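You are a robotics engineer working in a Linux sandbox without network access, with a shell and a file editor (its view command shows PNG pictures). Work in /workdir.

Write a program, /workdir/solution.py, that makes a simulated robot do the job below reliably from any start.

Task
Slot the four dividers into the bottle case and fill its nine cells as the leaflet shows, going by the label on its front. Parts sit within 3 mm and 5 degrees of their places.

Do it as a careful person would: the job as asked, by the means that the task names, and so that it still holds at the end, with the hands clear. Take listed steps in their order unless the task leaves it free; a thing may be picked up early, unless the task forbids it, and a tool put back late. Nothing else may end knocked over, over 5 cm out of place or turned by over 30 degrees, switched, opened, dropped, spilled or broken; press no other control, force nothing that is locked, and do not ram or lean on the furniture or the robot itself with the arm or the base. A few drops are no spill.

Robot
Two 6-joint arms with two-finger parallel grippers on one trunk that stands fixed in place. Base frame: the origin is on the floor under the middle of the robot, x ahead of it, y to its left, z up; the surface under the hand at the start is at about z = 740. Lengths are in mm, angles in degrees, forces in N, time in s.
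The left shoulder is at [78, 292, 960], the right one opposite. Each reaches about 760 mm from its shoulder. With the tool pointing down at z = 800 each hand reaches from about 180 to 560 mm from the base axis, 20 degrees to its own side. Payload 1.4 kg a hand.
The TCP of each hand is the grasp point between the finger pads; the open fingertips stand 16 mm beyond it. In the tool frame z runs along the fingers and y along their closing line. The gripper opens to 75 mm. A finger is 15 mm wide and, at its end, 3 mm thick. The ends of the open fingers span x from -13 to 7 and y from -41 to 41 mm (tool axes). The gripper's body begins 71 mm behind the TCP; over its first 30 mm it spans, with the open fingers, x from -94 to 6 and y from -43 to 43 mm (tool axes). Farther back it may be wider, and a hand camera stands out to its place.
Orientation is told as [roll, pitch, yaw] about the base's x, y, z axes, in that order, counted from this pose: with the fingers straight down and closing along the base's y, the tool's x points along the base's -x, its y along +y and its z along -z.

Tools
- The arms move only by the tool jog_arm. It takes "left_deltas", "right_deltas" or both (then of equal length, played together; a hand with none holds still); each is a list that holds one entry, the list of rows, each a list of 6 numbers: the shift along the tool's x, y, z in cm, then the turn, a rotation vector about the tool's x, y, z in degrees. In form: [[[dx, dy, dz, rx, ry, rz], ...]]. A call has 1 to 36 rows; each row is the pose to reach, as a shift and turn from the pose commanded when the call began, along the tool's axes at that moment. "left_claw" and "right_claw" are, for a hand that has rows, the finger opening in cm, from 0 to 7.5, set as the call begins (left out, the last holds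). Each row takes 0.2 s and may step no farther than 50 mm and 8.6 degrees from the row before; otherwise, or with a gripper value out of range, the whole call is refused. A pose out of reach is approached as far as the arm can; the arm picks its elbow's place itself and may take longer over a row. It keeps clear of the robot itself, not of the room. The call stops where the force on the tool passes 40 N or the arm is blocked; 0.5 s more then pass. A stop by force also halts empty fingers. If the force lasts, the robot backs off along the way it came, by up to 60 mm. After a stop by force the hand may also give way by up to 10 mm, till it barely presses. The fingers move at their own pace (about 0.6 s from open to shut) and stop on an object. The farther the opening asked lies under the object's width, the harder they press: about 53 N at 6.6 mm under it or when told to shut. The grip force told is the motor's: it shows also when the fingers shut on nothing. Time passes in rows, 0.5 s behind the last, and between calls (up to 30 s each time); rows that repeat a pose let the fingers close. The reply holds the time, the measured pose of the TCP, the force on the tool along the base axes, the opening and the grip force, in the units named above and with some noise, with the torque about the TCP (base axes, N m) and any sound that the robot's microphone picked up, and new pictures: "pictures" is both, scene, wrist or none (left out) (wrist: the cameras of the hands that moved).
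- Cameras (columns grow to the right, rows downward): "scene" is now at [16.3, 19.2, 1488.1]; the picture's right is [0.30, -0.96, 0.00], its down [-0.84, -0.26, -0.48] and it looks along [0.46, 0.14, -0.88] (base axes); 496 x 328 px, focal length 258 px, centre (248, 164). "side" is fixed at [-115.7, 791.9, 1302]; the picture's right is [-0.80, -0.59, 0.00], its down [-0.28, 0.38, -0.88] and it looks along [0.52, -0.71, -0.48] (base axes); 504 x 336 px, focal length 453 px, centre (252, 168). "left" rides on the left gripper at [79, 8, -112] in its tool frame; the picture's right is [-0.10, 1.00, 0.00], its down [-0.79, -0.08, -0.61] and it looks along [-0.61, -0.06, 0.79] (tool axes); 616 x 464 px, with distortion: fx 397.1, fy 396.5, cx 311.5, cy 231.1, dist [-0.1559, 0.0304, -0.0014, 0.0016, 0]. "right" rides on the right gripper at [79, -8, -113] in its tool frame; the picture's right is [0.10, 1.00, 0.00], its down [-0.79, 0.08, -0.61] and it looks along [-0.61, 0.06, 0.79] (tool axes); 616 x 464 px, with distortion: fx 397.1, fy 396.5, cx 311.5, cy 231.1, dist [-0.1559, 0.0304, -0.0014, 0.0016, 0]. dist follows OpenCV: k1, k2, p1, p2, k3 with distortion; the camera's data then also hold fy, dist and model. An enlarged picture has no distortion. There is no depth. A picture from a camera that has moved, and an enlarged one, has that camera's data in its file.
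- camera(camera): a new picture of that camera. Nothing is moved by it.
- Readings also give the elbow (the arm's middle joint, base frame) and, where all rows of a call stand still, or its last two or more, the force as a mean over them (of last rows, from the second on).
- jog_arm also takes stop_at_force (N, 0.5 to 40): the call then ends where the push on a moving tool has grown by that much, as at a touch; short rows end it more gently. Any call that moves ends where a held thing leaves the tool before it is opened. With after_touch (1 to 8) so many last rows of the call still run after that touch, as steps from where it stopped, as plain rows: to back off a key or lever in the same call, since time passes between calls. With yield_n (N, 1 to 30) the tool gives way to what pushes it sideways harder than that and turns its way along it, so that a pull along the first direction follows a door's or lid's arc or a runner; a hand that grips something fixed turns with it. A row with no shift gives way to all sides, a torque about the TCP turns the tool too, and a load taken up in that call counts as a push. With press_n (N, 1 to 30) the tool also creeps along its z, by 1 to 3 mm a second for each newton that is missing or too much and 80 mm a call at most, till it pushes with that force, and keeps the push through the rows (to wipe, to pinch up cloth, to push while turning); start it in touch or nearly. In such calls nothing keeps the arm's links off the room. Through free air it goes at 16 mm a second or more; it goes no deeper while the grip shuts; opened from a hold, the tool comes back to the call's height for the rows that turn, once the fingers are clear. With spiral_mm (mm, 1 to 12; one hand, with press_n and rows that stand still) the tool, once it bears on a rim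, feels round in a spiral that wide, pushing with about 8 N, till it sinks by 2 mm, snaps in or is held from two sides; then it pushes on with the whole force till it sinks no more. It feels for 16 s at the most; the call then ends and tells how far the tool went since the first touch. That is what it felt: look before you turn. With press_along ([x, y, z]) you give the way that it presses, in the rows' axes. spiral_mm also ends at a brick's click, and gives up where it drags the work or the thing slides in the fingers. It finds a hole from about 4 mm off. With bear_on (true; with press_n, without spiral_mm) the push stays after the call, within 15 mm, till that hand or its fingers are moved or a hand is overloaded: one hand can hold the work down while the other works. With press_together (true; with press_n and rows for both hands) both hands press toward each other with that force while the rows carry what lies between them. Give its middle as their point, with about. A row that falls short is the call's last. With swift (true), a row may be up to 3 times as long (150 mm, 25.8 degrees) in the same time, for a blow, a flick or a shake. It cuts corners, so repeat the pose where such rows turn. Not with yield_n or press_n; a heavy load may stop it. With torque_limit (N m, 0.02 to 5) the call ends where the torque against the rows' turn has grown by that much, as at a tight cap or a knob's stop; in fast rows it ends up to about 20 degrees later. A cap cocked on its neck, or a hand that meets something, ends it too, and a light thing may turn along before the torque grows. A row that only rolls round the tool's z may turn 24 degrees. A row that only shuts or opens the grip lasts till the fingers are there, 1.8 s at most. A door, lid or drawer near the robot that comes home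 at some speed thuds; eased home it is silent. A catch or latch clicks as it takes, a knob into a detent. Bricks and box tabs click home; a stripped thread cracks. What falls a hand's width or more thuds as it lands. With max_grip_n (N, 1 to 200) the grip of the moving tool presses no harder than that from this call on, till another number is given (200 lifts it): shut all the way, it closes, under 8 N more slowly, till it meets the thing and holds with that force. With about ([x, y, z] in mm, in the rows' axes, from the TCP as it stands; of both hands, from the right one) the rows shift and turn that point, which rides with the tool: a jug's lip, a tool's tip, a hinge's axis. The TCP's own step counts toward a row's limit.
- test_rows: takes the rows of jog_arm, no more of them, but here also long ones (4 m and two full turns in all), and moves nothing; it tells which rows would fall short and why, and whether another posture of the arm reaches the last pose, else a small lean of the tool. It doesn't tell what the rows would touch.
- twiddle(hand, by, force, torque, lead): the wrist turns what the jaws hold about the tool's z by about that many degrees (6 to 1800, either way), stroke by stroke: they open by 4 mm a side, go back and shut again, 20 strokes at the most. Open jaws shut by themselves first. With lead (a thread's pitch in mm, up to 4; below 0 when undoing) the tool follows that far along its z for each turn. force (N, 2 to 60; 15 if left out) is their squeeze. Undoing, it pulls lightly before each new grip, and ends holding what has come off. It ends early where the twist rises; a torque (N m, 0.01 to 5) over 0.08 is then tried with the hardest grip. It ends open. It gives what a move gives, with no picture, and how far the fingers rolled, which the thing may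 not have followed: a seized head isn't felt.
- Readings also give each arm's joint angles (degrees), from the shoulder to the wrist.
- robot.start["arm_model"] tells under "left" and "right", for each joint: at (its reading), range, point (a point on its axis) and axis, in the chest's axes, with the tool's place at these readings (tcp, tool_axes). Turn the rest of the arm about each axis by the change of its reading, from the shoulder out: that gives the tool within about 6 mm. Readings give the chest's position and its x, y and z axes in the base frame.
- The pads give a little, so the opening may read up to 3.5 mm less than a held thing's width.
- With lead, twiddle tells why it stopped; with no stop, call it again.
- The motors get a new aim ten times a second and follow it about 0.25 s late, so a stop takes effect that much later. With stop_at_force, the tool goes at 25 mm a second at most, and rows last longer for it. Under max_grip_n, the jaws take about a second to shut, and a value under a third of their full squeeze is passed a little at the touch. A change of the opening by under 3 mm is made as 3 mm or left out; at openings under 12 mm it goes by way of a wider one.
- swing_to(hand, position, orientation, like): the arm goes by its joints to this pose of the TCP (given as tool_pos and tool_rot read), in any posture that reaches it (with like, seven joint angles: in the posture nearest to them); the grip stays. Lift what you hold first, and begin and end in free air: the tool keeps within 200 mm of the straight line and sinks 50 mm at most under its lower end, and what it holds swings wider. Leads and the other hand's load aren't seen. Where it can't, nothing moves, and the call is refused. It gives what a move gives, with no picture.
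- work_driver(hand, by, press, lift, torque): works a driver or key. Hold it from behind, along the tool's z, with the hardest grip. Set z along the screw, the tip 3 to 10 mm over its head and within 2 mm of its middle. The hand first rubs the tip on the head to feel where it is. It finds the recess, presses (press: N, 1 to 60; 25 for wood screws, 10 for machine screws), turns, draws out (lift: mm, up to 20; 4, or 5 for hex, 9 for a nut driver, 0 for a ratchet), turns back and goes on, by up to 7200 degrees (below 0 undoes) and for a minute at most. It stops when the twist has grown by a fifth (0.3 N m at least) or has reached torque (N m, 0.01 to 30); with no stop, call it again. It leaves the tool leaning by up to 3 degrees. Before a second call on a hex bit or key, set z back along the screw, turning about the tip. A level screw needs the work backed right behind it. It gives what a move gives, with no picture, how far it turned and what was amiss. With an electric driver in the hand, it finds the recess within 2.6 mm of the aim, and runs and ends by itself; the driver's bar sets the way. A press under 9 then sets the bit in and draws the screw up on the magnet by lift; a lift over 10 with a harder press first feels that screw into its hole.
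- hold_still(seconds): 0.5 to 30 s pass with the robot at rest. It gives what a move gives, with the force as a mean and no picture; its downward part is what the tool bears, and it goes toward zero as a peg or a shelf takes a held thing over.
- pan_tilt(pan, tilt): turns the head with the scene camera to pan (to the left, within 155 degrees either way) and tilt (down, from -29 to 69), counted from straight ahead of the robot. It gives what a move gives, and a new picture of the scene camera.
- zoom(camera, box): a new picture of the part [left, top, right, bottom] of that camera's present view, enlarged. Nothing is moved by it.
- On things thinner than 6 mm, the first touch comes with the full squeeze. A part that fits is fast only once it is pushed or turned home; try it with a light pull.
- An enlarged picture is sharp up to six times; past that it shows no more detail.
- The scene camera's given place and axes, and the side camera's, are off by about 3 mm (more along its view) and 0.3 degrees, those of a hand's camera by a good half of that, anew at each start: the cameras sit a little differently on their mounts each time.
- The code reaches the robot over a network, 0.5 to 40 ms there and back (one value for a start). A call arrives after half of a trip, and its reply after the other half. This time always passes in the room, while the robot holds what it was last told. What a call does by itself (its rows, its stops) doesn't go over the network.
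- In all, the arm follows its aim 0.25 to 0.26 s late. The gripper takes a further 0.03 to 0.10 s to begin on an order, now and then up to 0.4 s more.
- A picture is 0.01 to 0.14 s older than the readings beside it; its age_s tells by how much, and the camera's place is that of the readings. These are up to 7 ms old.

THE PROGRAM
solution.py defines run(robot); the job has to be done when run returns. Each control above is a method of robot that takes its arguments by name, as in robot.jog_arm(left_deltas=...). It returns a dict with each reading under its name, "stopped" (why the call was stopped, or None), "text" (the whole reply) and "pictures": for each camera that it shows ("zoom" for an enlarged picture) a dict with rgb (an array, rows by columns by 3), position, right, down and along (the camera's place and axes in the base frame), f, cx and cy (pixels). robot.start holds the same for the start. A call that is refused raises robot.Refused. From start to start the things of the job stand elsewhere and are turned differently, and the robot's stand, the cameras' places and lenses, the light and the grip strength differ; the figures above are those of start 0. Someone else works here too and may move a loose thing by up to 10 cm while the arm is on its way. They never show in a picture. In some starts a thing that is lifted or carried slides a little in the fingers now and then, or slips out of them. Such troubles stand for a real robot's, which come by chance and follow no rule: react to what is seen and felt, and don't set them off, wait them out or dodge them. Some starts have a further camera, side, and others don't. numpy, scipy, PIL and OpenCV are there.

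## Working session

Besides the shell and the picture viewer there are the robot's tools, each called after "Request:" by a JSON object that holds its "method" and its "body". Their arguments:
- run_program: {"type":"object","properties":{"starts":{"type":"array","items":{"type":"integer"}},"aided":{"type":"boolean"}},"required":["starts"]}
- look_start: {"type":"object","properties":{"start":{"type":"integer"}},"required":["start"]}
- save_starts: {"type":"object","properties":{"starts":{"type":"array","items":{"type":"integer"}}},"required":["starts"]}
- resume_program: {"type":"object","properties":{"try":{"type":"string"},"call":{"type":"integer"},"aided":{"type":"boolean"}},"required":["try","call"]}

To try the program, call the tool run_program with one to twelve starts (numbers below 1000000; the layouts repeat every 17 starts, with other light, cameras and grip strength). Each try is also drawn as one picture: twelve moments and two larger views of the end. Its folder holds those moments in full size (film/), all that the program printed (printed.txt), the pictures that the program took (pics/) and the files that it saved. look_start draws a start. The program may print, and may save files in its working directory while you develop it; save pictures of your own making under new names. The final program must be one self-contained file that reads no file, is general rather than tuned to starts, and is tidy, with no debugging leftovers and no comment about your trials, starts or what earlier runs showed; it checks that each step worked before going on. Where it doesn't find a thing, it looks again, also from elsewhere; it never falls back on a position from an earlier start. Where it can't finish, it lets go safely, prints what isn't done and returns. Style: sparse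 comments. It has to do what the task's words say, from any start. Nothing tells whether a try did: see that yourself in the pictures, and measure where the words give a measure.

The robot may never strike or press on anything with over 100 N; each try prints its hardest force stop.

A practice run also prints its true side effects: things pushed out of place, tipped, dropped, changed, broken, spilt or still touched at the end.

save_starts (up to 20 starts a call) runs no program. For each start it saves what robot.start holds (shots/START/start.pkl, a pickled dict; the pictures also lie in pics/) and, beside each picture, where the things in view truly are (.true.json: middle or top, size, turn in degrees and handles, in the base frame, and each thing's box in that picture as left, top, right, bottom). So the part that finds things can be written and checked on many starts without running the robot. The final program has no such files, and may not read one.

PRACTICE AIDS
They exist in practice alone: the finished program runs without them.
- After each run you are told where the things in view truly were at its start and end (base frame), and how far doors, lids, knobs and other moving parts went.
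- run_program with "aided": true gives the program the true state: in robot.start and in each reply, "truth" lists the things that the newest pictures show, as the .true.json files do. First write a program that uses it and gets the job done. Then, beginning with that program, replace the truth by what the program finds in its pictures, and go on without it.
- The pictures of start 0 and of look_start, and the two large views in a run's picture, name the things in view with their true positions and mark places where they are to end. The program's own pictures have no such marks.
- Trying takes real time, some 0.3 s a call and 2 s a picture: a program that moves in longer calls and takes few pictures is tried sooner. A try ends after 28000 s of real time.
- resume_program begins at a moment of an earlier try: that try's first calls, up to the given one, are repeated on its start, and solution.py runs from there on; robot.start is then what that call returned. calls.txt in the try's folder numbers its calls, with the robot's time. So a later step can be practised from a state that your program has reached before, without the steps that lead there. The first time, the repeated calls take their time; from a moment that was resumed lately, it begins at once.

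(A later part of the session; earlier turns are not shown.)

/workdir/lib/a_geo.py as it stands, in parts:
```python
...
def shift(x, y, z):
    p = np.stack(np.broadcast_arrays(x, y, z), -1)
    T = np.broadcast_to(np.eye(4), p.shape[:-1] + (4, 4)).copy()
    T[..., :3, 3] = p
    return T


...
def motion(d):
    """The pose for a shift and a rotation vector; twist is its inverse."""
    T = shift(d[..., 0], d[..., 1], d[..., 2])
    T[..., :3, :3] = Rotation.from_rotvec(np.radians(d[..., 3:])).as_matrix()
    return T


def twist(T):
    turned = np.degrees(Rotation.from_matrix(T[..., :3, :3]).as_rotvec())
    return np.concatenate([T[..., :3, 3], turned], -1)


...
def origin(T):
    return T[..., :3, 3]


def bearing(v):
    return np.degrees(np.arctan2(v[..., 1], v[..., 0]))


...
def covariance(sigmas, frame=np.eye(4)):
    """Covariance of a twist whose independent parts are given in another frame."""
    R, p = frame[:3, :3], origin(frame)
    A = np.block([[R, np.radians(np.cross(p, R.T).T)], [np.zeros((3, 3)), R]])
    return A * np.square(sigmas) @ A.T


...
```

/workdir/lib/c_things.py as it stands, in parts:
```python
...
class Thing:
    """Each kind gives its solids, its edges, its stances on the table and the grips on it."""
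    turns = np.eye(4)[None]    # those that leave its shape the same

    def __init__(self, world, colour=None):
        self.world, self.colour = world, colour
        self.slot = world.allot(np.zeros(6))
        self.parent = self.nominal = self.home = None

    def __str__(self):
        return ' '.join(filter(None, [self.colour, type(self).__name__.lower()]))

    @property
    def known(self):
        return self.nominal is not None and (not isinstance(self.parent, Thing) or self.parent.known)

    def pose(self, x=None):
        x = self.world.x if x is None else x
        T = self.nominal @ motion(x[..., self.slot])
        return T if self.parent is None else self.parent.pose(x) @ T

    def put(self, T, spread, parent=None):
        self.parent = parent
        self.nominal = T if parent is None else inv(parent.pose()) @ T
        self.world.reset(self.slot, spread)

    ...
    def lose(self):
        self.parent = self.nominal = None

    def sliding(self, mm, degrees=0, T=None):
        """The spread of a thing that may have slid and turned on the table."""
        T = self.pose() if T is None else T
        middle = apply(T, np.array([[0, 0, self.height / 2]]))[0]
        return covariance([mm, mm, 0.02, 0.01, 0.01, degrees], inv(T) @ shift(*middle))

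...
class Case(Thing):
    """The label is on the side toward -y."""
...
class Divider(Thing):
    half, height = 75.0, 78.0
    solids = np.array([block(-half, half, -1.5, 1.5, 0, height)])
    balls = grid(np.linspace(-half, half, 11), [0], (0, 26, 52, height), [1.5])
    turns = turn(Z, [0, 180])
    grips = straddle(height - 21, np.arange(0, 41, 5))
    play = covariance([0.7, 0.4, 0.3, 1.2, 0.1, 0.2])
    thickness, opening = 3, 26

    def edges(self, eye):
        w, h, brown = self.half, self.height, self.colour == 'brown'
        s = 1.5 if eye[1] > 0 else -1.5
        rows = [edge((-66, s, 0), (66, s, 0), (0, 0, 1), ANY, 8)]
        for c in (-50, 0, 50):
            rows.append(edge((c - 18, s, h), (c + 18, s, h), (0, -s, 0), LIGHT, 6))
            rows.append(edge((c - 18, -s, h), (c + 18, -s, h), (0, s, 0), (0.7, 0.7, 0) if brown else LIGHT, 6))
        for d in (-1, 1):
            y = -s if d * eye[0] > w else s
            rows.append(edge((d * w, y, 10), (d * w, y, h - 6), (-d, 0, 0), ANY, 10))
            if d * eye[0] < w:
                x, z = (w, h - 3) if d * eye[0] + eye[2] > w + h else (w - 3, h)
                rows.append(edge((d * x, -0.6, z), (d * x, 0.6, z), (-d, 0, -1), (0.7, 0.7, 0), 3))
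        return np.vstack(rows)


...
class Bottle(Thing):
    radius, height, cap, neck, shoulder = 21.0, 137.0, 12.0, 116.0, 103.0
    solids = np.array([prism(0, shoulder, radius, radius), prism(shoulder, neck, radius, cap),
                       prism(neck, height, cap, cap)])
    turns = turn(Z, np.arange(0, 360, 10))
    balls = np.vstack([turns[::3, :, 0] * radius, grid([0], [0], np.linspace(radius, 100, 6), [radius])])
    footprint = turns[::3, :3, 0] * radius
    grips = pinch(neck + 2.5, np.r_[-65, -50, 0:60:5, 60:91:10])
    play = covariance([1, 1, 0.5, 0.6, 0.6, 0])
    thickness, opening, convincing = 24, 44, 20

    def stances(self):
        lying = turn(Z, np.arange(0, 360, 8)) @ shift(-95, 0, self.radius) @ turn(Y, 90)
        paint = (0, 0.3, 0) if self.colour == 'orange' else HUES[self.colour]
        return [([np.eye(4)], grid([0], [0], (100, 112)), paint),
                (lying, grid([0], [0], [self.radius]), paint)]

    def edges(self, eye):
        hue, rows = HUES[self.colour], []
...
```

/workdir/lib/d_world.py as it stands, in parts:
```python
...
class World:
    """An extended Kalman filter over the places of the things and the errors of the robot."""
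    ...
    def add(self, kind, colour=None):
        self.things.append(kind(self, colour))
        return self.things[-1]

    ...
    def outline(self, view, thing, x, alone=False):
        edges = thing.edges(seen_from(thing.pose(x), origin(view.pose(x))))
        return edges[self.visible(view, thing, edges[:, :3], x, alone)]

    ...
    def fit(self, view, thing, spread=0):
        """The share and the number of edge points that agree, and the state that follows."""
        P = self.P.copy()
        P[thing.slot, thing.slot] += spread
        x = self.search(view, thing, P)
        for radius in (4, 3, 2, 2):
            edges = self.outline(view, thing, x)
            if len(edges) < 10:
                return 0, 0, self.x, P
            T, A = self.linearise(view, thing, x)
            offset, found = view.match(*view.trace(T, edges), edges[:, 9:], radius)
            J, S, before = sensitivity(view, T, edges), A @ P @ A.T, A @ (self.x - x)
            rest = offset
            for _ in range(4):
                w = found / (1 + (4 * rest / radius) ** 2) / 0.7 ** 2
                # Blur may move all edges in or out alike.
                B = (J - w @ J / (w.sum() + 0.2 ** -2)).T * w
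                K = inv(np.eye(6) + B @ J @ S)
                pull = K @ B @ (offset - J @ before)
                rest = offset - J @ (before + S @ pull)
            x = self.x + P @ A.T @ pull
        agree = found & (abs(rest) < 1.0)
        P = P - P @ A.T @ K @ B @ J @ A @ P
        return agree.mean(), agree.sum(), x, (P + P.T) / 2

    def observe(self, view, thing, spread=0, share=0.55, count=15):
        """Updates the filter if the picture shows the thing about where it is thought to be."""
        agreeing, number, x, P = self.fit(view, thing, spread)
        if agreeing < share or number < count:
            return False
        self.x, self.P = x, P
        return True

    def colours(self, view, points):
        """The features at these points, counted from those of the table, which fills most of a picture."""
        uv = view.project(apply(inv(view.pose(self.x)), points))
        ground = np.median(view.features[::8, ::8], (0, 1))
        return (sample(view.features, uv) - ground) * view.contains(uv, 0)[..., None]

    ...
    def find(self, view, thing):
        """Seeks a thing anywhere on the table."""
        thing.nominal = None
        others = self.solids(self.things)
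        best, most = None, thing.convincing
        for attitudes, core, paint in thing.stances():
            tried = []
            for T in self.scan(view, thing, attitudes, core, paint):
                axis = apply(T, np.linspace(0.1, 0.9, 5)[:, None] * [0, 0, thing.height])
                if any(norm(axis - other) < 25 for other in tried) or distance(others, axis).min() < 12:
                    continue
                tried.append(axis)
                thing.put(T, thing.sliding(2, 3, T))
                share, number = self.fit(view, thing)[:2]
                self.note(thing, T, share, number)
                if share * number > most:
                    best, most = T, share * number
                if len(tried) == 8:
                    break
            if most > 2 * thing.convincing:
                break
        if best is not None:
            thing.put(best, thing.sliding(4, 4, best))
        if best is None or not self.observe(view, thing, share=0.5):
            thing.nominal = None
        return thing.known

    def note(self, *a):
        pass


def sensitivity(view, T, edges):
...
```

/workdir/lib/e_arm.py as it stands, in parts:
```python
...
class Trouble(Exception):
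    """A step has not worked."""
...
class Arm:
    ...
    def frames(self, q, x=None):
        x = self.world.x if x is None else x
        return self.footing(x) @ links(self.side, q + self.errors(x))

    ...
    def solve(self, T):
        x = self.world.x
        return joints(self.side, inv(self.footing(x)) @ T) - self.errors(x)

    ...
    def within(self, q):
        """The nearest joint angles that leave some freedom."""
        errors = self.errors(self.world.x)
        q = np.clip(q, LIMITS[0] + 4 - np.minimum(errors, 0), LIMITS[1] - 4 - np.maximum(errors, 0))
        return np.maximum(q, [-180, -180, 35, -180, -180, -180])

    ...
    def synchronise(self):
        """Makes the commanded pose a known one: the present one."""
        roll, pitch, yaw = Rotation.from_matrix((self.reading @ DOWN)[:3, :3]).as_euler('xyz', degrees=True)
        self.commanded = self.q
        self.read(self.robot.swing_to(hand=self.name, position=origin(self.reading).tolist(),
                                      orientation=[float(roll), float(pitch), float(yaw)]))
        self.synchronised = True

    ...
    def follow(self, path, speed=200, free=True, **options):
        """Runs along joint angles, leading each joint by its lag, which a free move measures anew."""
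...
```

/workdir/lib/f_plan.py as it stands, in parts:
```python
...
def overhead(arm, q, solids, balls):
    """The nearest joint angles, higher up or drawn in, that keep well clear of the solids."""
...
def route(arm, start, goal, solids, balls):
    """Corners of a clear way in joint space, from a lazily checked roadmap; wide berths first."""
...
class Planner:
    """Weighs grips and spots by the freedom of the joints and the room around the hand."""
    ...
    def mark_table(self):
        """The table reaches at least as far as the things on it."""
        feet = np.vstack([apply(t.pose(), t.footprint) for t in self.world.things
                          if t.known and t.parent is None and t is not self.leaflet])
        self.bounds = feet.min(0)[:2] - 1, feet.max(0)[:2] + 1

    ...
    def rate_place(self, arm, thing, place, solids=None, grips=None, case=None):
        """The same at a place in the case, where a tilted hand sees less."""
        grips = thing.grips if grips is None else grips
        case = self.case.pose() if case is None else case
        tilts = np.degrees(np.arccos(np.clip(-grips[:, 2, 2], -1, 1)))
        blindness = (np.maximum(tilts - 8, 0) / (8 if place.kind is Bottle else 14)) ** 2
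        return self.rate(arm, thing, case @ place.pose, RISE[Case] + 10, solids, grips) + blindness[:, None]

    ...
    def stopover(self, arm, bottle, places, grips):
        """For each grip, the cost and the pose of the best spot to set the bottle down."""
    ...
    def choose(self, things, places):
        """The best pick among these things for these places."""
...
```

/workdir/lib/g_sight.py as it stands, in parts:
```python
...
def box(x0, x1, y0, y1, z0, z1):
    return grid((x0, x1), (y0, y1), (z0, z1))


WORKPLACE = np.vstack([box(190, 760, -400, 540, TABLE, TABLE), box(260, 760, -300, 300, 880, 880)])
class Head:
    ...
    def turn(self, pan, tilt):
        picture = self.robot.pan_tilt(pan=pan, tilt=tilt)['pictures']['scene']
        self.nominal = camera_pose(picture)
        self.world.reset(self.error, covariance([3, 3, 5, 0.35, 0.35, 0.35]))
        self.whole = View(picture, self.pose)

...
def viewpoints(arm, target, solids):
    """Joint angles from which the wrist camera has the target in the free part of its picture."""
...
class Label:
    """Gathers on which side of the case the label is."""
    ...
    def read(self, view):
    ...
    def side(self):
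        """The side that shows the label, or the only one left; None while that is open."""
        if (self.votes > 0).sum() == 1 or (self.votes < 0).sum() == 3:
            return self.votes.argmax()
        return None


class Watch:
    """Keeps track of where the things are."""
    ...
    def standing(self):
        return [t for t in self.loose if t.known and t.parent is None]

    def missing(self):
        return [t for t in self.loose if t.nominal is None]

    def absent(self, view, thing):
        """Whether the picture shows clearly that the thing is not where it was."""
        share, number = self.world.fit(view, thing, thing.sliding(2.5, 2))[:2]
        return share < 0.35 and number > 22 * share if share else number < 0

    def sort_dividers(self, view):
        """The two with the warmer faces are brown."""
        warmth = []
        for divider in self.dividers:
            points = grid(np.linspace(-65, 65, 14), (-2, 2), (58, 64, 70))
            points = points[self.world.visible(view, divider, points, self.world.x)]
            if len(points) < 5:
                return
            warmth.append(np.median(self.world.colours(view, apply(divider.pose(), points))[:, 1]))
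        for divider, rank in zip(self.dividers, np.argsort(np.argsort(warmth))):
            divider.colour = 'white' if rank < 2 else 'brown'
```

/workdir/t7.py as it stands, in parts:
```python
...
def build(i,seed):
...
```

```bash
cd /workdir && export OMP_NUM_THREADS=1 && python3 - <<'E'
p='/workdir/lib/d_world.py'; s=open(p).read()
s=s.replace('''        """The share and the number of edge points that agree, and the state that follows."""''','''        """How many edge points agree and how many should show, and the state that follows."""''')
s=s.replace("return agree.mean(), agree.sum(), x, (P + P.T) / 2","return agree.sum(), len(agree), x, (P + P.T) / 2")
old=s[s.index('    def observe('):s.index('    def colours(')]
s=s.replace(old,'''    def observe(self, view, thing, *spreads):
        """Updates the filter if the thing shows within one of the spreads; None if it is out of sight."""
        for spread in spreads or [0]:
            agreeing, shown, x, P = self.fit(view, thing, spread)
            if shown < 24:
                return None
            if agreeing > thing.likeness * shown:
                self.x, self.P = x, P
                return True
        return False

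''')
s=s.replace('''                share, number = self.fit(view, thing)[:2]
                self.note(thing, T, share, number)
                if share * number > most:
                    best, most = T, share * number
''','''                agreeing, shown = self.fit(view, thing)[:2]
                if agreeing ** 2 > most * shown:
                    best, most = T, agreeing ** 2 / shown
''')
s=s.replace("not self.observe(view, thing, share=0.5):","not self.observe(view, thing):")
s=s.replace('''    def note(self, *a):
        pass

''','')
s=s.replace("return thing.known\n\n\ndef","return thing.known\n\n\ndef")
open(p,'w').write(s)

p='/workdir/lib/c_things.py'; s=open(p).read()
s=s.replace("    turns = np.eye(4)[None]    # those that leave its shape the same\n","    turns = np.eye(4)[None]    # those that leave its shape the same\n    likeness = 0.5             # the share of its edges that a picture has to show\n")
open(p,'w').write(s)

p='/workdir/lib/g_sight.py'; s=open(p).read()
old=s[s.index('    def absent('):s.index('    def sort_dividers')]
s=s.replace(old,'''    def moved(self, view):
        """The things that are clearly not where they were."""
        fits = [(thing, *self.world.fit(view, thing, thing.sliding(2.5, 2))[:2]) for thing in self.standing()]
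        return [thing for thing, agreeing, shown in fits if shown >= 30 and agreeing < 0.35 * shown]

    def seek(self, view):
        absent = set()
        for thing in [self.leaflet] * (not self.leaflet.known) + self.missing():
            if str(thing) not in absent and not self.world.find(view, thing):
                absent.add(str(thing))

    def survey(self):
        """Checks every thing with the head's camera, and seeks those that have gone."""
        view = self.head.look(WORKPLACE)
        moved = self.moved(view)
        for thing in moved:
            thing.lose()
        self.seek(view)
        for y in (-500, -100, 250):
            if self.missing():
                self.seek(self.head.look(box(160, 800, y, y + 450, TABLE, TABLE + 100)))
        return moved

''')
s=s.rstrip()+'\n\n\n'
open(p,'w').write(s)
E
cat > lib/h_hand.py <<'E'
# Handling

def pause_at(arm):
    return arm.solve(shift(240, 480 * arm.side, 990) @ aim(40 * arm.side, 15))


class Handler:
    """Moves the arms, takes things and puts them away, looking before each step."""

    def __init__(self, world, watch, planner):
        self.world, self.watch, self.planner = world, watch, planner
        self.case = watch.case
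        self.vouched = []

    def obstacles(self, arm):
        return self.planner.obstacles(arm, arm.load)

    def go(self, arm, goal, solids, speed=200):
        if norm((goal - arm.q) * LEVERS) < 3:
            return
        corners = route(arm, arm.q, goal, solids, arm.outline())
        if corners is None:
            raise Trouble('no clear way for the %s arm' % arm.name)
        for corner in corners:
            self.check(arm.follow([corner], speed))

    def cross(self, arm, goal):
        """Passes high over the table to a pose above the goal."""
        solids = self.obstacles(arm)
        covered = np.vstack([solids, BLANKET])
        self.go(arm, overhead(arm, arm.q, covered, arm.outline()), solids, 120)
        self.go(arm, overhead(arm, goal, covered, arm.outline()), covered)

    def park(self, arm):
        self.cross(arm, pause_at(arm))

    @staticmethod
    def check(stopped):
        if stopped:
            raise Trouble(stopped)

    def glance(self, view):
        """Stops the step if a thing has been moved; one that a survey has vouched for is let be."""
        moved = [thing for thing in self.watch.moved(view) if thing not in self.vouched]
        self.vouched += moved
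        if moved:
            raise Trouble('the %s has been moved' % moved[0])

    def arrive(self, arm, goal):
        for other in self.world.arms:
            if other is not arm:
                self.park(other)
        self.cross(arm, arm.solve(goal))
        self.glance(self.watch.head.look(WORKPLACE))

    def spot(self, view, thing, mm):
        """Measures anew where a thing stands, by way of what it stands in."""
        base = thing.parent or thing
        seen = self.world.observe(view, base, base.sliding(mm, mm / 2), base.sliding(10, 6))
        if seen is False:
            raise Trouble('the %s is not where it was' % base)
        if base is not thing:
            self.world.observe(view, thing, thing.play)
        return seen

    def spot_load(self, view, arm, slip):
        grip = inv(arm.held())
        spreads = [covariance(k * np.array([1, 0.02, 1.5, 0.02, 1.5, 0.02]), grip) for k in (slip, 4, 12)]
        return self.world.observe(view, arm.load, *spreads)

    def seize(self, arm, thing, grip):
        def tool(back):
            return thing.pose() @ grip @ shift(0, 0, -back)

        arm.grip(thing.opening)
        self.arrive(arm, tool(BACK))
        view = arm.look()
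        seen = self.spot(view, thing, 3)
        self.glance(view)
        if norm(origin(arm.pose() - tool(BACK))) > 15:
            self.go(arm, arm.solve(tool(BACK)), self.obstacles(arm), 100)
            seen = self.spot(arm.look(), thing, 1)
        if not seen and not self.spot(self.watch.head.look(surroundings(thing.pose())), thing, 1):
            raise Trouble('the %s is out of sight' % thing)
        try:
            self.check(arm.line(tool(26)))
            self.check(arm.line(tool(0), 40))
            if norm(origin(arm.pose() - tool(0))) > 1.5:
                self.check(arm.line(tool(0), 40))
            if norm(origin(arm.pose() - tool(0))) > 4:
                raise Trouble('the hand did not get round the %s' % thing)
            arm.grip(0)
            if not holds(arm, thing):
                raise Trouble('the grip on the %s failed' % thing)
        except Trouble:
            self.let_go(arm, thing)
            raise

    def let_go(self, arm, thing):
        arm.grip(thing.opening)
        arm.load = None
        back = arm.pose() @ shift(0, 0, -np.linspace(5, BACK, 9))
        arm.follow(arm.within(arm.solve(back)), 80)

    def take(self, arm, thing, grip):
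        rise = RISE[type(thing.parent)]
        self.seize(arm, thing, grip)
        # The fingers centre the thing and turn it parallel to themselves.
        askew = twist(inv(arm.pose()) @ thing.pose() @ grip) * [1, 0, 1, 0, 1, 0]
        thing.put(arm.pose() @ motion(askew) @ inv(grip), covariance([0.7, 0.5, 0.7, 0.4, 0.5, 0.4], grip), arm)
        arm.load = thing
        self.check(arm.line(shift(0, 0, rise) @ arm.pose(), free=False))

    def set_down(self, arm, spot):
        bottle = arm.load

        def tool(height):
            return shift(0, 0, height) @ spot @ inv(arm.held())

        self.arrive(arm, tool(25))
        self.spot_load(arm.look(), arm, 1)
        self.spot_load(self.watch.head.look(surroundings(bottle.pose())), arm, 0.1)
        self.go(arm, arm.solve(tool(25)), self.obstacles(arm), 100)
        self.check(arm.line(tool(6)))
        self.check(arm.line(tool(-2), 25, free=False))
        T = shift(*origin(bottle.pose())[:2], TABLE)
        bottle.put(T, bottle.sliding(2, 0, T))
        self.let_go(arm, bottle)

    def insert(self, arm, seat):
        """Lowers the load onto this seat of the case; True once it is down."""
        thing, case = arm.load, self.case

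        def tool(height):
            return case.pose() @ shift(0, 0, height) @ seat @ inv(arm.held())

        def offset():
            return origin(inv(case.pose() @ seat) @ thing.pose())

        def measure(mm, slip):
            seen = []
            for look in (arm.look, lambda: self.watch.head.look(surroundings(case.pose(), 190))):
                view = look()
                seen += [self.spot(view, case, 0.1 if any(seen[::2]) else mm),
                         self.spot_load(view, arm, 0.05 if any(seen[1::2]) else slip)]
            if not any(seen[1::2]):
                raise Trouble('the %s does not show in the hand' % thing)

        gate = tool(RISE[Case] + 10)
        self.arrive(arm, shift(*gate[:2, 2] * -170, 0) @ gate)
        view = arm.look()
        self.spot(view, case, 3)
        self.spot_load(view, arm, 1)
        self.go(arm, arm.solve(tool(RISE[Case] + 10)), self.obstacles(arm), 100)
        for attempt in range(4):
            self.check(arm.line(tool(RISE[Case] - 2), 40))
            measure(0.3 + attempt, 0.5 + attempt)
            self.check(arm.line(tool(thing.brink + 6), 30))
            for _ in range(4):
                self.check(arm.line(tool(thing.brink), 30))
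                if norm(offset()[:2]) < thing.tolerance:
                    break
            try:
                for height in (66, 40, 12):
                    self.check(arm.line(tool(height), 30 if height > 60 else 60, free=False))
                    if offset()[2] > height + 8:
                        break
                else:
                    for push in (1, 5, 10, 16):
                        self.check(arm.line(tool(-push), 30, free=False))
                        if offset()[2] < 1.5:
                            break
                    return
            except Trouble:
                pass
            self.check(arm.line(tool(RISE[Case] + 10), free=False))
        raise Trouble('the %s does not go in' % thing)

    def slide(self, thing, arm, grip, goal):
        self.seize(arm, thing, grip)
        start, held = thing.pose(), inv(arm.pose()) @ thing.pose()
        lead = np.zeros(3)
        try:
            for _ in range(3):
                self.check(arm.line(shift(*lead) @ goal @ inv(held), 40, free=False))
                short = origin(goal - arm.pose() @ held) * [1, 1, 0]
                if norm(short) < 3:
                    break
                lead += short
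        finally:
            now = arm.pose() @ held
            T = shift(*origin(now)[:2], origin(start)[2]) @ turn(Z, bearing(now[:3, 0]))
            thing.put(T, thing.sliding(3, 3, T))
            arm.synchronise()
            self.let_go(arm, thing)
        self.spot(arm.look(), thing, 1)


def holds(arm, thing):
    return max(thing.thickness - 5, 0.7) < arm.width < thing.thickness + 3


def surroundings(T, height=140):
    return origin(T) + box(-105, 105, -105, 105, 0, height)


E
cat > lib/i_job.py <<'E'
# The job

class Job:
    def __init__(self, robot):
        self.robot = robot
        self.world = World()
        self.arms = [Arm(robot, self.world, name) for name in ('left', 'right')]
        self.watch = Watch(robot, self.world)
        self.case, self.rack = self.watch.case, self.watch.rack
        self.planner = Planner(self.world, self.case, self.rack, self.watch.leaflet)
        self.handler = Handler(self.world, self.watch, self.planner)
        self.label = Label(self.world, self.case)
        self.places = None
        self.filled = {}
        self.visited = {arm: [] for arm in self.arms}
        self.sure = False

    def open_places(self):
        return [place for k, place in enumerate(self.places) if k not in self.filled]

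    def take_stock(self):
        for arm in self.arms:
            if arm.load and not holds(arm, arm.load):
                arm.load.lose()
                arm.load = None
        for arm in self.arms:
            self.handler.park(arm)
        if self.watch.head.nominal is None:
            self.watch.head.turn(5, 58)
        if self.watch.survey():
            self.handler.vouched = []
        if not (self.case.known and self.rack.known):
            raise Trouble('the case or the rack is not to be seen')
        if self.case.home is None:
            self.case.home, self.rack.home = self.case.pose(), self.rack.pose()
            self.planner.mark_table()
            view = self.watch.head.look(surroundings(self.rack.pose(), 90))
            self.handler.spot(view, self.rack, 0)
            self.watch.sort_dividers(view)
            view = self.watch.head.look(surroundings(self.case.pose(), 90))
            self.handler.spot(view, self.case, 0)
            self.label.read(view)
        self.sure = True

    def view_case(self, arm):
        """Looks at the case from a new posture, if it can at a side of which nothing is known."""
        solids = np.vstack([self.handler.obstacles(arm), BLANKET])
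        q = viewpoints(arm, origin(self.case.pose()) + [0, 0, 50], solids)
        if not len(q):
            raise Trouble('the %s hand has no view of the case' % arm.name)
        if self.visited[arm]:
            score = norm((q[:, None] - self.visited[arm]) * LEVERS, axis=2).min(1)
            if self.label.side() is None:
                facing = self.label.facing(origin(arm.frames(q)[-1] @ arm.mount))
                score += 1000 * np.clip(facing[:, self.label.votes == 0], 0, 0.35).sum(1)
        else:
            score = -norm((q - np.median(q, 0)) * LEVERS, axis=1)
        self.handler.cross(arm, q[score.argmax()])
        self.visited[arm].append(arm.q)
        view = arm.look()
        if not self.handler.spot(view, self.case, 0):
            raise Trouble('the case is out of sight')
        self.label.read(view)
        for thing in self.watch.standing()[1:]:
            self.world.observe(view, thing)

    def prepare(self):
        """Measures the errors of both arms against the case, and finds its label."""
        for arm in self.arms[::-1]:
            while len(self.visited[arm]) < 5:
                self.view_case(arm)
            self.handler.park(arm)
        for arm in self.arms * 2:
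            if self.label.side() is None:
                self.view_case(arm)
                self.handler.park(arm)
        if self.label.side() is None:
            self.label.votes[:] = 0
            raise Trouble('the label is not to be seen')
        front = Case.sides[self.label.side()]
        self.places = [place._replace(pose=front @ place.pose) for place in PLACES]
        self.case.home, self.rack.home = self.case.pose(), self.rack.pose()
        self.draw_near(self.case, self.planner.case_effort, 12)

    def draw_near(self, thing, effort, gain):
        drag = self.planner.drag(thing, lambda T: effort(self.open_places(), T), gain)
        if drag:
            self.handler.slide(thing, *drag)
        return bool(drag)

    def fetch(self, places):
        things = [t for t in self.world.things if type(t) is places[0].kind and t.colour == places[0].colour
                  and t.known and t not in self.filled.values()]
        if not things:
            raise Trouble('no %s is to be seen' % describe(places[0]))
        pick = self.planner.choose(things, places)
        if pick.cost > 20 and places[0].kind is Divider and self.draw_near(self.rack, self.planner.rack_effort, 5):
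            return
        if pick.cost > 60 and self.draw_near(self.case, self.planner.case_effort, 5):
            return
        if pick.cost == np.inf:
            raise Trouble('no %s can be reached' % describe(places[0]))
        self.handler.take(pick.arm, pick.thing, pick.grip)
        self.stopover = pick.place is None

    def deliver(self, arm, places):
        thing, grips = arm.load, inv(arm.held())[None]
        costs = np.array([self.planner.rate_place(arm, thing, place, self.handler.obstacles(arm), grips)[0]
                          for place in places])
        if isinstance(thing, Bottle) and (self.stopover or costs.min() == np.inf):
            cost, spot = self.planner.stopover(arm, thing, places, grips)
            if cost[0] == np.inf:
                raise Trouble('no spot for the %s' % thing)
            self.handler.set_down(arm, spot[0])
            return
        k, j = np.unravel_index(costs.argmin(), costs.shape)
        seat = places[k].pose @ thing.turns[j]
        self.handler.insert(arm, seat)
        thing.put(self.case.pose() @ seat, thing.play, self.case)
        self.handler.let_go(arm, thing)
        self.filled[[p is places[k] for p in self.places].index(True)] = thing
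        self.handler.vouched = []
        self.handler.spot(arm.look(), thing, 1)

    def step(self):
        if not self.sure:
            return self.take_stock()
        if self.places is None:
            return self.prepare()
        first = self.open_places()[0]
        places = [place for place in self.open_places() if place.colour == first.colour]
        for arm in self.arms:
            if arm.load:
                return self.deliver(arm, places)
        return self.fetch(places)

    def work(self):
        troubles = 0
        while troubles < 6 and len(self.filled) < len(PLACES):
            try:
                self.step()
            except (Trouble, self.robot.Refused) as trouble:
                print('Trouble:', trouble)
                troubles += 1
                self.sure = False
        for arm in self.arms:
            self.handler.park(arm)


def describe(place):
    return '%s %s' % (place.colour, place.kind.__name__.lower())


def run(robot):
    Job(robot).work()
E
python3 - <<'E'
p='/workdir/lib/c_things.py'; s=open(p).read()
s=s.replace("    thickness, opening = 3, 26\n","    thickness, opening, brink, tolerance = 3, 26, 85, 1.2\n")
s=s.replace("    thickness, opening, convincing = 24, 44, 20\n","    thickness, opening, brink, tolerance, convincing = 24, 44, 81.5, 0.6, 20\n")
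open(p,'w').write(s)
E
cat > lib/z_dev.py <<'E'


# ---- dev hooks
import pickle, time, os, sys, traceback, copy
np.set_printoptions(precision=2, suppress=True, linewidth=200)
DEV = dict(calls=[], snaps=[], lines=[], t=0, depth=0, views=0, stop=lambda job: False, cpu=0)
def say(*a):
    DEV['lines'].append('%4d %6.1f ' % (len(DEV['calls']), DEV['t']) + '  ' * DEV['depth'] + ' '.join(str(v) for v in a))
class Spy:
    def __init__(s, robot): s.r = robot; s.start = robot.start; s.Refused = robot.Refused
    def __getattr__(s, name):
        def f(**k):
            t0 = time.time()
            try: r = getattr(s.r, name)(**k)
            except s.Refused as e:
                say('REFUSED', name, e); raise
            DEV['t'] = r.get('time_s', DEV['t']); DEV['calls'].append((name, k, {a: b for a, b in r.items() if a != 'text'}, time.time() - t0))
            if r.get('stopped'): say('STOPPED', r['stopped'])
            for a, b in r.items():
                if 'sound' in a or 'hear' in a: say('SOUND', a, b)
            return r
        return f
def snap(W):
    idx = lambda p: None if p is None else ('t', W.things.index(p)) if isinstance(p, Thing) else ('a', W.arms.index(p))
    return dict(x=W.x.copy(), P=np.float64(W.P), things=[(t.nominal, idx(t.parent), t.colour, t.home) for t in W.things],
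                arms=[(a.q, a.slack.copy(), a.width, idx(a.load)) for a in W.arms])
_view = World.view
def view(W, picture, pose):
    v = _view(W, picture, pose); o = pose.__self__
    v.id = len(DEV['snaps']); v.who = getattr(o, 'name', 'head')
    DEV['snaps'].append(dict(snap(W), call=len(DEV['calls']), who=v.who, head=getattr(o, 'nominal', None), fits=[]))
    return v
World.view = view
_fit = World.fit
def fit(W, v, thing, spread=0):
    r = _fit(W, v, thing, spread); caller = sys._getframe(1).f_code.co_name
    rel = lambda x: inv(v.pose(x)) @ thing.pose(x)
    d = twist(inv(rel(W.x)) @ rel(r[2]))
    DEV['snaps'][v.id]['fits'].append((W.things.index(thing), caller, r[0], r[1], r[2], thing.nominal, spread))
    if (caller == 'observe' and r[1] >= 24 and sys._getframe(2).f_code.co_name not in ('view_case',)) or (caller != 'find' and r[1] >= 24 and r[0] < .5 * r[1]):
        say('v%d %s %s#%d %d/%d' % (v.id, v.who, thing, W.things.index(thing), r[0], r[1]), d, '' if caller == 'observe' else '(check)')
    return r
World.fit = fit
def traced(cls, name, text=lambda *a, **k: '', after=None):
    f = getattr(cls, name)
    def g(*a, **k):
        say(name.upper(), text(*a, **k)); DEV['depth'] += 1
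        try:
            r = f(*a, **k)
            if after: say('->', after(r, *a, **k))
            return r
        except Trouble as e:
            if not hasattr(e, 'said'): say('TROUBLE', e); e.said = 1
            raise
        finally: DEV['depth'] -= 1
    setattr(cls, name, g)
tilt_of = lambda G: round(float(np.degrees(np.arccos(np.clip(-G[2, 2], -1, 1)))))
traced(Job, 'take_stock', after=lambda r, j: [(str(t), origin(t.pose()).round().tolist()) for t in j.watch.loose if t.known and t.parent is None])
traced(Job, 'prepare', after=lambda r, j: (j.label.votes, [(a.name, j.world.x[a.offsets], j.world.x[a.base]) for a in j.arms]))
traced(Handler, 'take', lambda h, a, t, g: '%s %s#%d tilt %d at %s' % (a.name, t, h.world.things.index(t), tilt_of(g), origin(t.pose()).round()), lambda r, h, a, t, g: 'width %.1f' % a.width)
traced(Handler, 'set_down', lambda h, a, s: origin(s))
traced(Handler, 'insert', lambda h, a, s: '%s %s seat %s tilt %d' % (a.name, a.load, origin(s), tilt_of(inv(a.held()))))
traced(Handler, 'slide', lambda h, t, a, g, goal: '%s %s by %s' % (t, a.name, origin(goal - t.pose())), lambda r, h, t, a, g, goal: origin(goal - t.pose()))
_line = Arm.line
def line(a, T, *r, **k):
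    s = _line(a, T, *r, **k); c = DEV['calls'][-1][2]; e = ''
    fr = sys._getframe(1)
    if 'offset' in fr.f_locals: e = 'offset %s' % fr.f_locals['offset']()
    say('line', a.name, 'miss', origin(a.pose() - T), 'F', c.get(a.name + '_wrist_force'), 'w', a.width, e)
    return s
Arm.line = line
_step = Job.step
class Enough(Exception): pass
def step(j):
    if DEV['stop'](j): raise Enough
    return _step(j)
Job.step = step
def run(robot):
    out, sys.stdout = sys.stdout, open('said.txt', 'w'); t0 = time.time(); c0 = time.process_time()
    job = Job(Spy(robot)); DEV['job'] = job
    try: job.work()
    except Enough: pass
    except Exception: say(traceback.format_exc()); print(traceback.format_exc()[-1500:], file=out)
    finally:
        sys.stdout.close(); sys.stdout = out
        C = DEV['calls']
        say('END filled %d calls %d pics %d real %.0f cpu %.0f' % (len(job.filled), len(C), len(DEV['snaps']), time.time() - t0, time.process_time() - c0))
        print(DEV['lines'][-1]); print(open('said.txt').read()[-700:])
        open('log.txt', 'w').write('\n'.join(DEV['lines']) + '\n')
        pickle.dump(dict(start=robot.start, calls=C, snaps=DEV['snaps'], end=snap(job.world)), open('log.pkl', 'wb'))
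E
cat > build.sh <<'E'
#!/bin/bash
# build.sh [final | dev [extra python]]
cd /workdir
if [ "$1" = final ]; then cat lib/[a-y]_*.py > solution.py; else cat lib/[a-z]_*.py > solution.py; echo "$2" >> solution.py; fi
python3 -m py_compile solution.py && python3 -m pyflakes solution.py 2>/dev/null; wc -l solution.py
E
chmod +x build.sh; ./build.sh dev "DEV['stop']=lambda j: len(j.filled)>=5"; python3 -c "import solution"
```

```text
1692 solution.py
```

Request:
{"method": "run_program", "body": {"starts": [0], "aided": true}}

```text
start 0: the program ran to its end; ended at 359 s after 189 calls; force stops 0; side effects: none; picture: runs/011_start0/film.png
truly, at the start (base frame, mm): bottle case middle [434.0, 213.0, 783.0], turned 98.0 degrees; divider middle [324.0, 456.0, 785.0], turned -99.0 degrees; divider middle [373.0, 448.0, 785.0], turned -99.0 degrees; divider middle [423.0, 441.0, 785.0], turned -99.0 degrees; divider middle [472.0, 433.0, 785.0], turned -99.0 degrees; body wash bottle middle [285.0, 96.0, 808.0], turned 175.0 degrees; shampoo bottle middle [314.0, -21.0, 808.0], turned -136.0 degrees; hand lotion bottle middle [336.0, -145.0, 808.0], turned -142.0 degrees; shampoo bottle middle [421.0, -31.0, 808.0], turned -116.0 degrees; hand lotion bottle middle [421.0, -112.0, 808.0], turned -100.0 degrees; body wash bottle middle [384.0, -225.0, 808.0], turned -91.0 degrees; hand lotion bottle middle [512.0, 49.0, 808.0], turned -73.0 degrees; body wash bottle middle [544.0, -38.0, 808.0], turned -86.0 degrees; shampoo bottle middle [615.0, -115.0, 808.0], turned -47.0 degrees; divider holder middle [398.0, 444.0, 754.0], turned -99.0 degrees
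truly, at the end (base frame, mm): bottle case middle [424.0, 217.0, 783.0], turned 99.0 degrees; divider middle [400.0, 213.0, 783.0], turned 99.0 degrees; divider middle [448.0, 221.0, 783.0], turned 99.0 degrees; divider middle [420.0, 240.0, 783.0], turned -171.0 degrees; divider middle [428.0, 193.0, 783.0], turned -171.0 degrees; body wash bottle middle [285.0, 96.0, 808.0], turned 175.0 degrees; shampoo bottle middle [382.0, 163.0, 812.0], turned -103.0 degrees; hand lotion bottle middle [336.0, -145.0, 808.0], turned -142.0 degrees; shampoo bottle middle [421.0, -31.0, 808.0], turned -116.0 degrees; hand lotion bottle middle [421.0, -112.0, 808.0], turned -100.0 degrees; body wash bottle middle [384.0, -225.0, 808.0], turned -91.0 degrees; hand lotion bottle middle [512.0, 49.0, 808.0], turned -73.0 degrees; body wash bottle middle [544.0, -38.0, 808.0], turned -86.0 degrees; shampoo bottle middle [615.0, -115.0, 808.0], turned -47.0 degrees; divider holder middle [398.0, 444.0, 754.0], turned -99.0 degrees; leaflet middle [709.0, 244.0, 873.0], turned -90.0 degrees
 189  358.7 END filled 5 calls 189 pics 52 real 452 cpu 28
```

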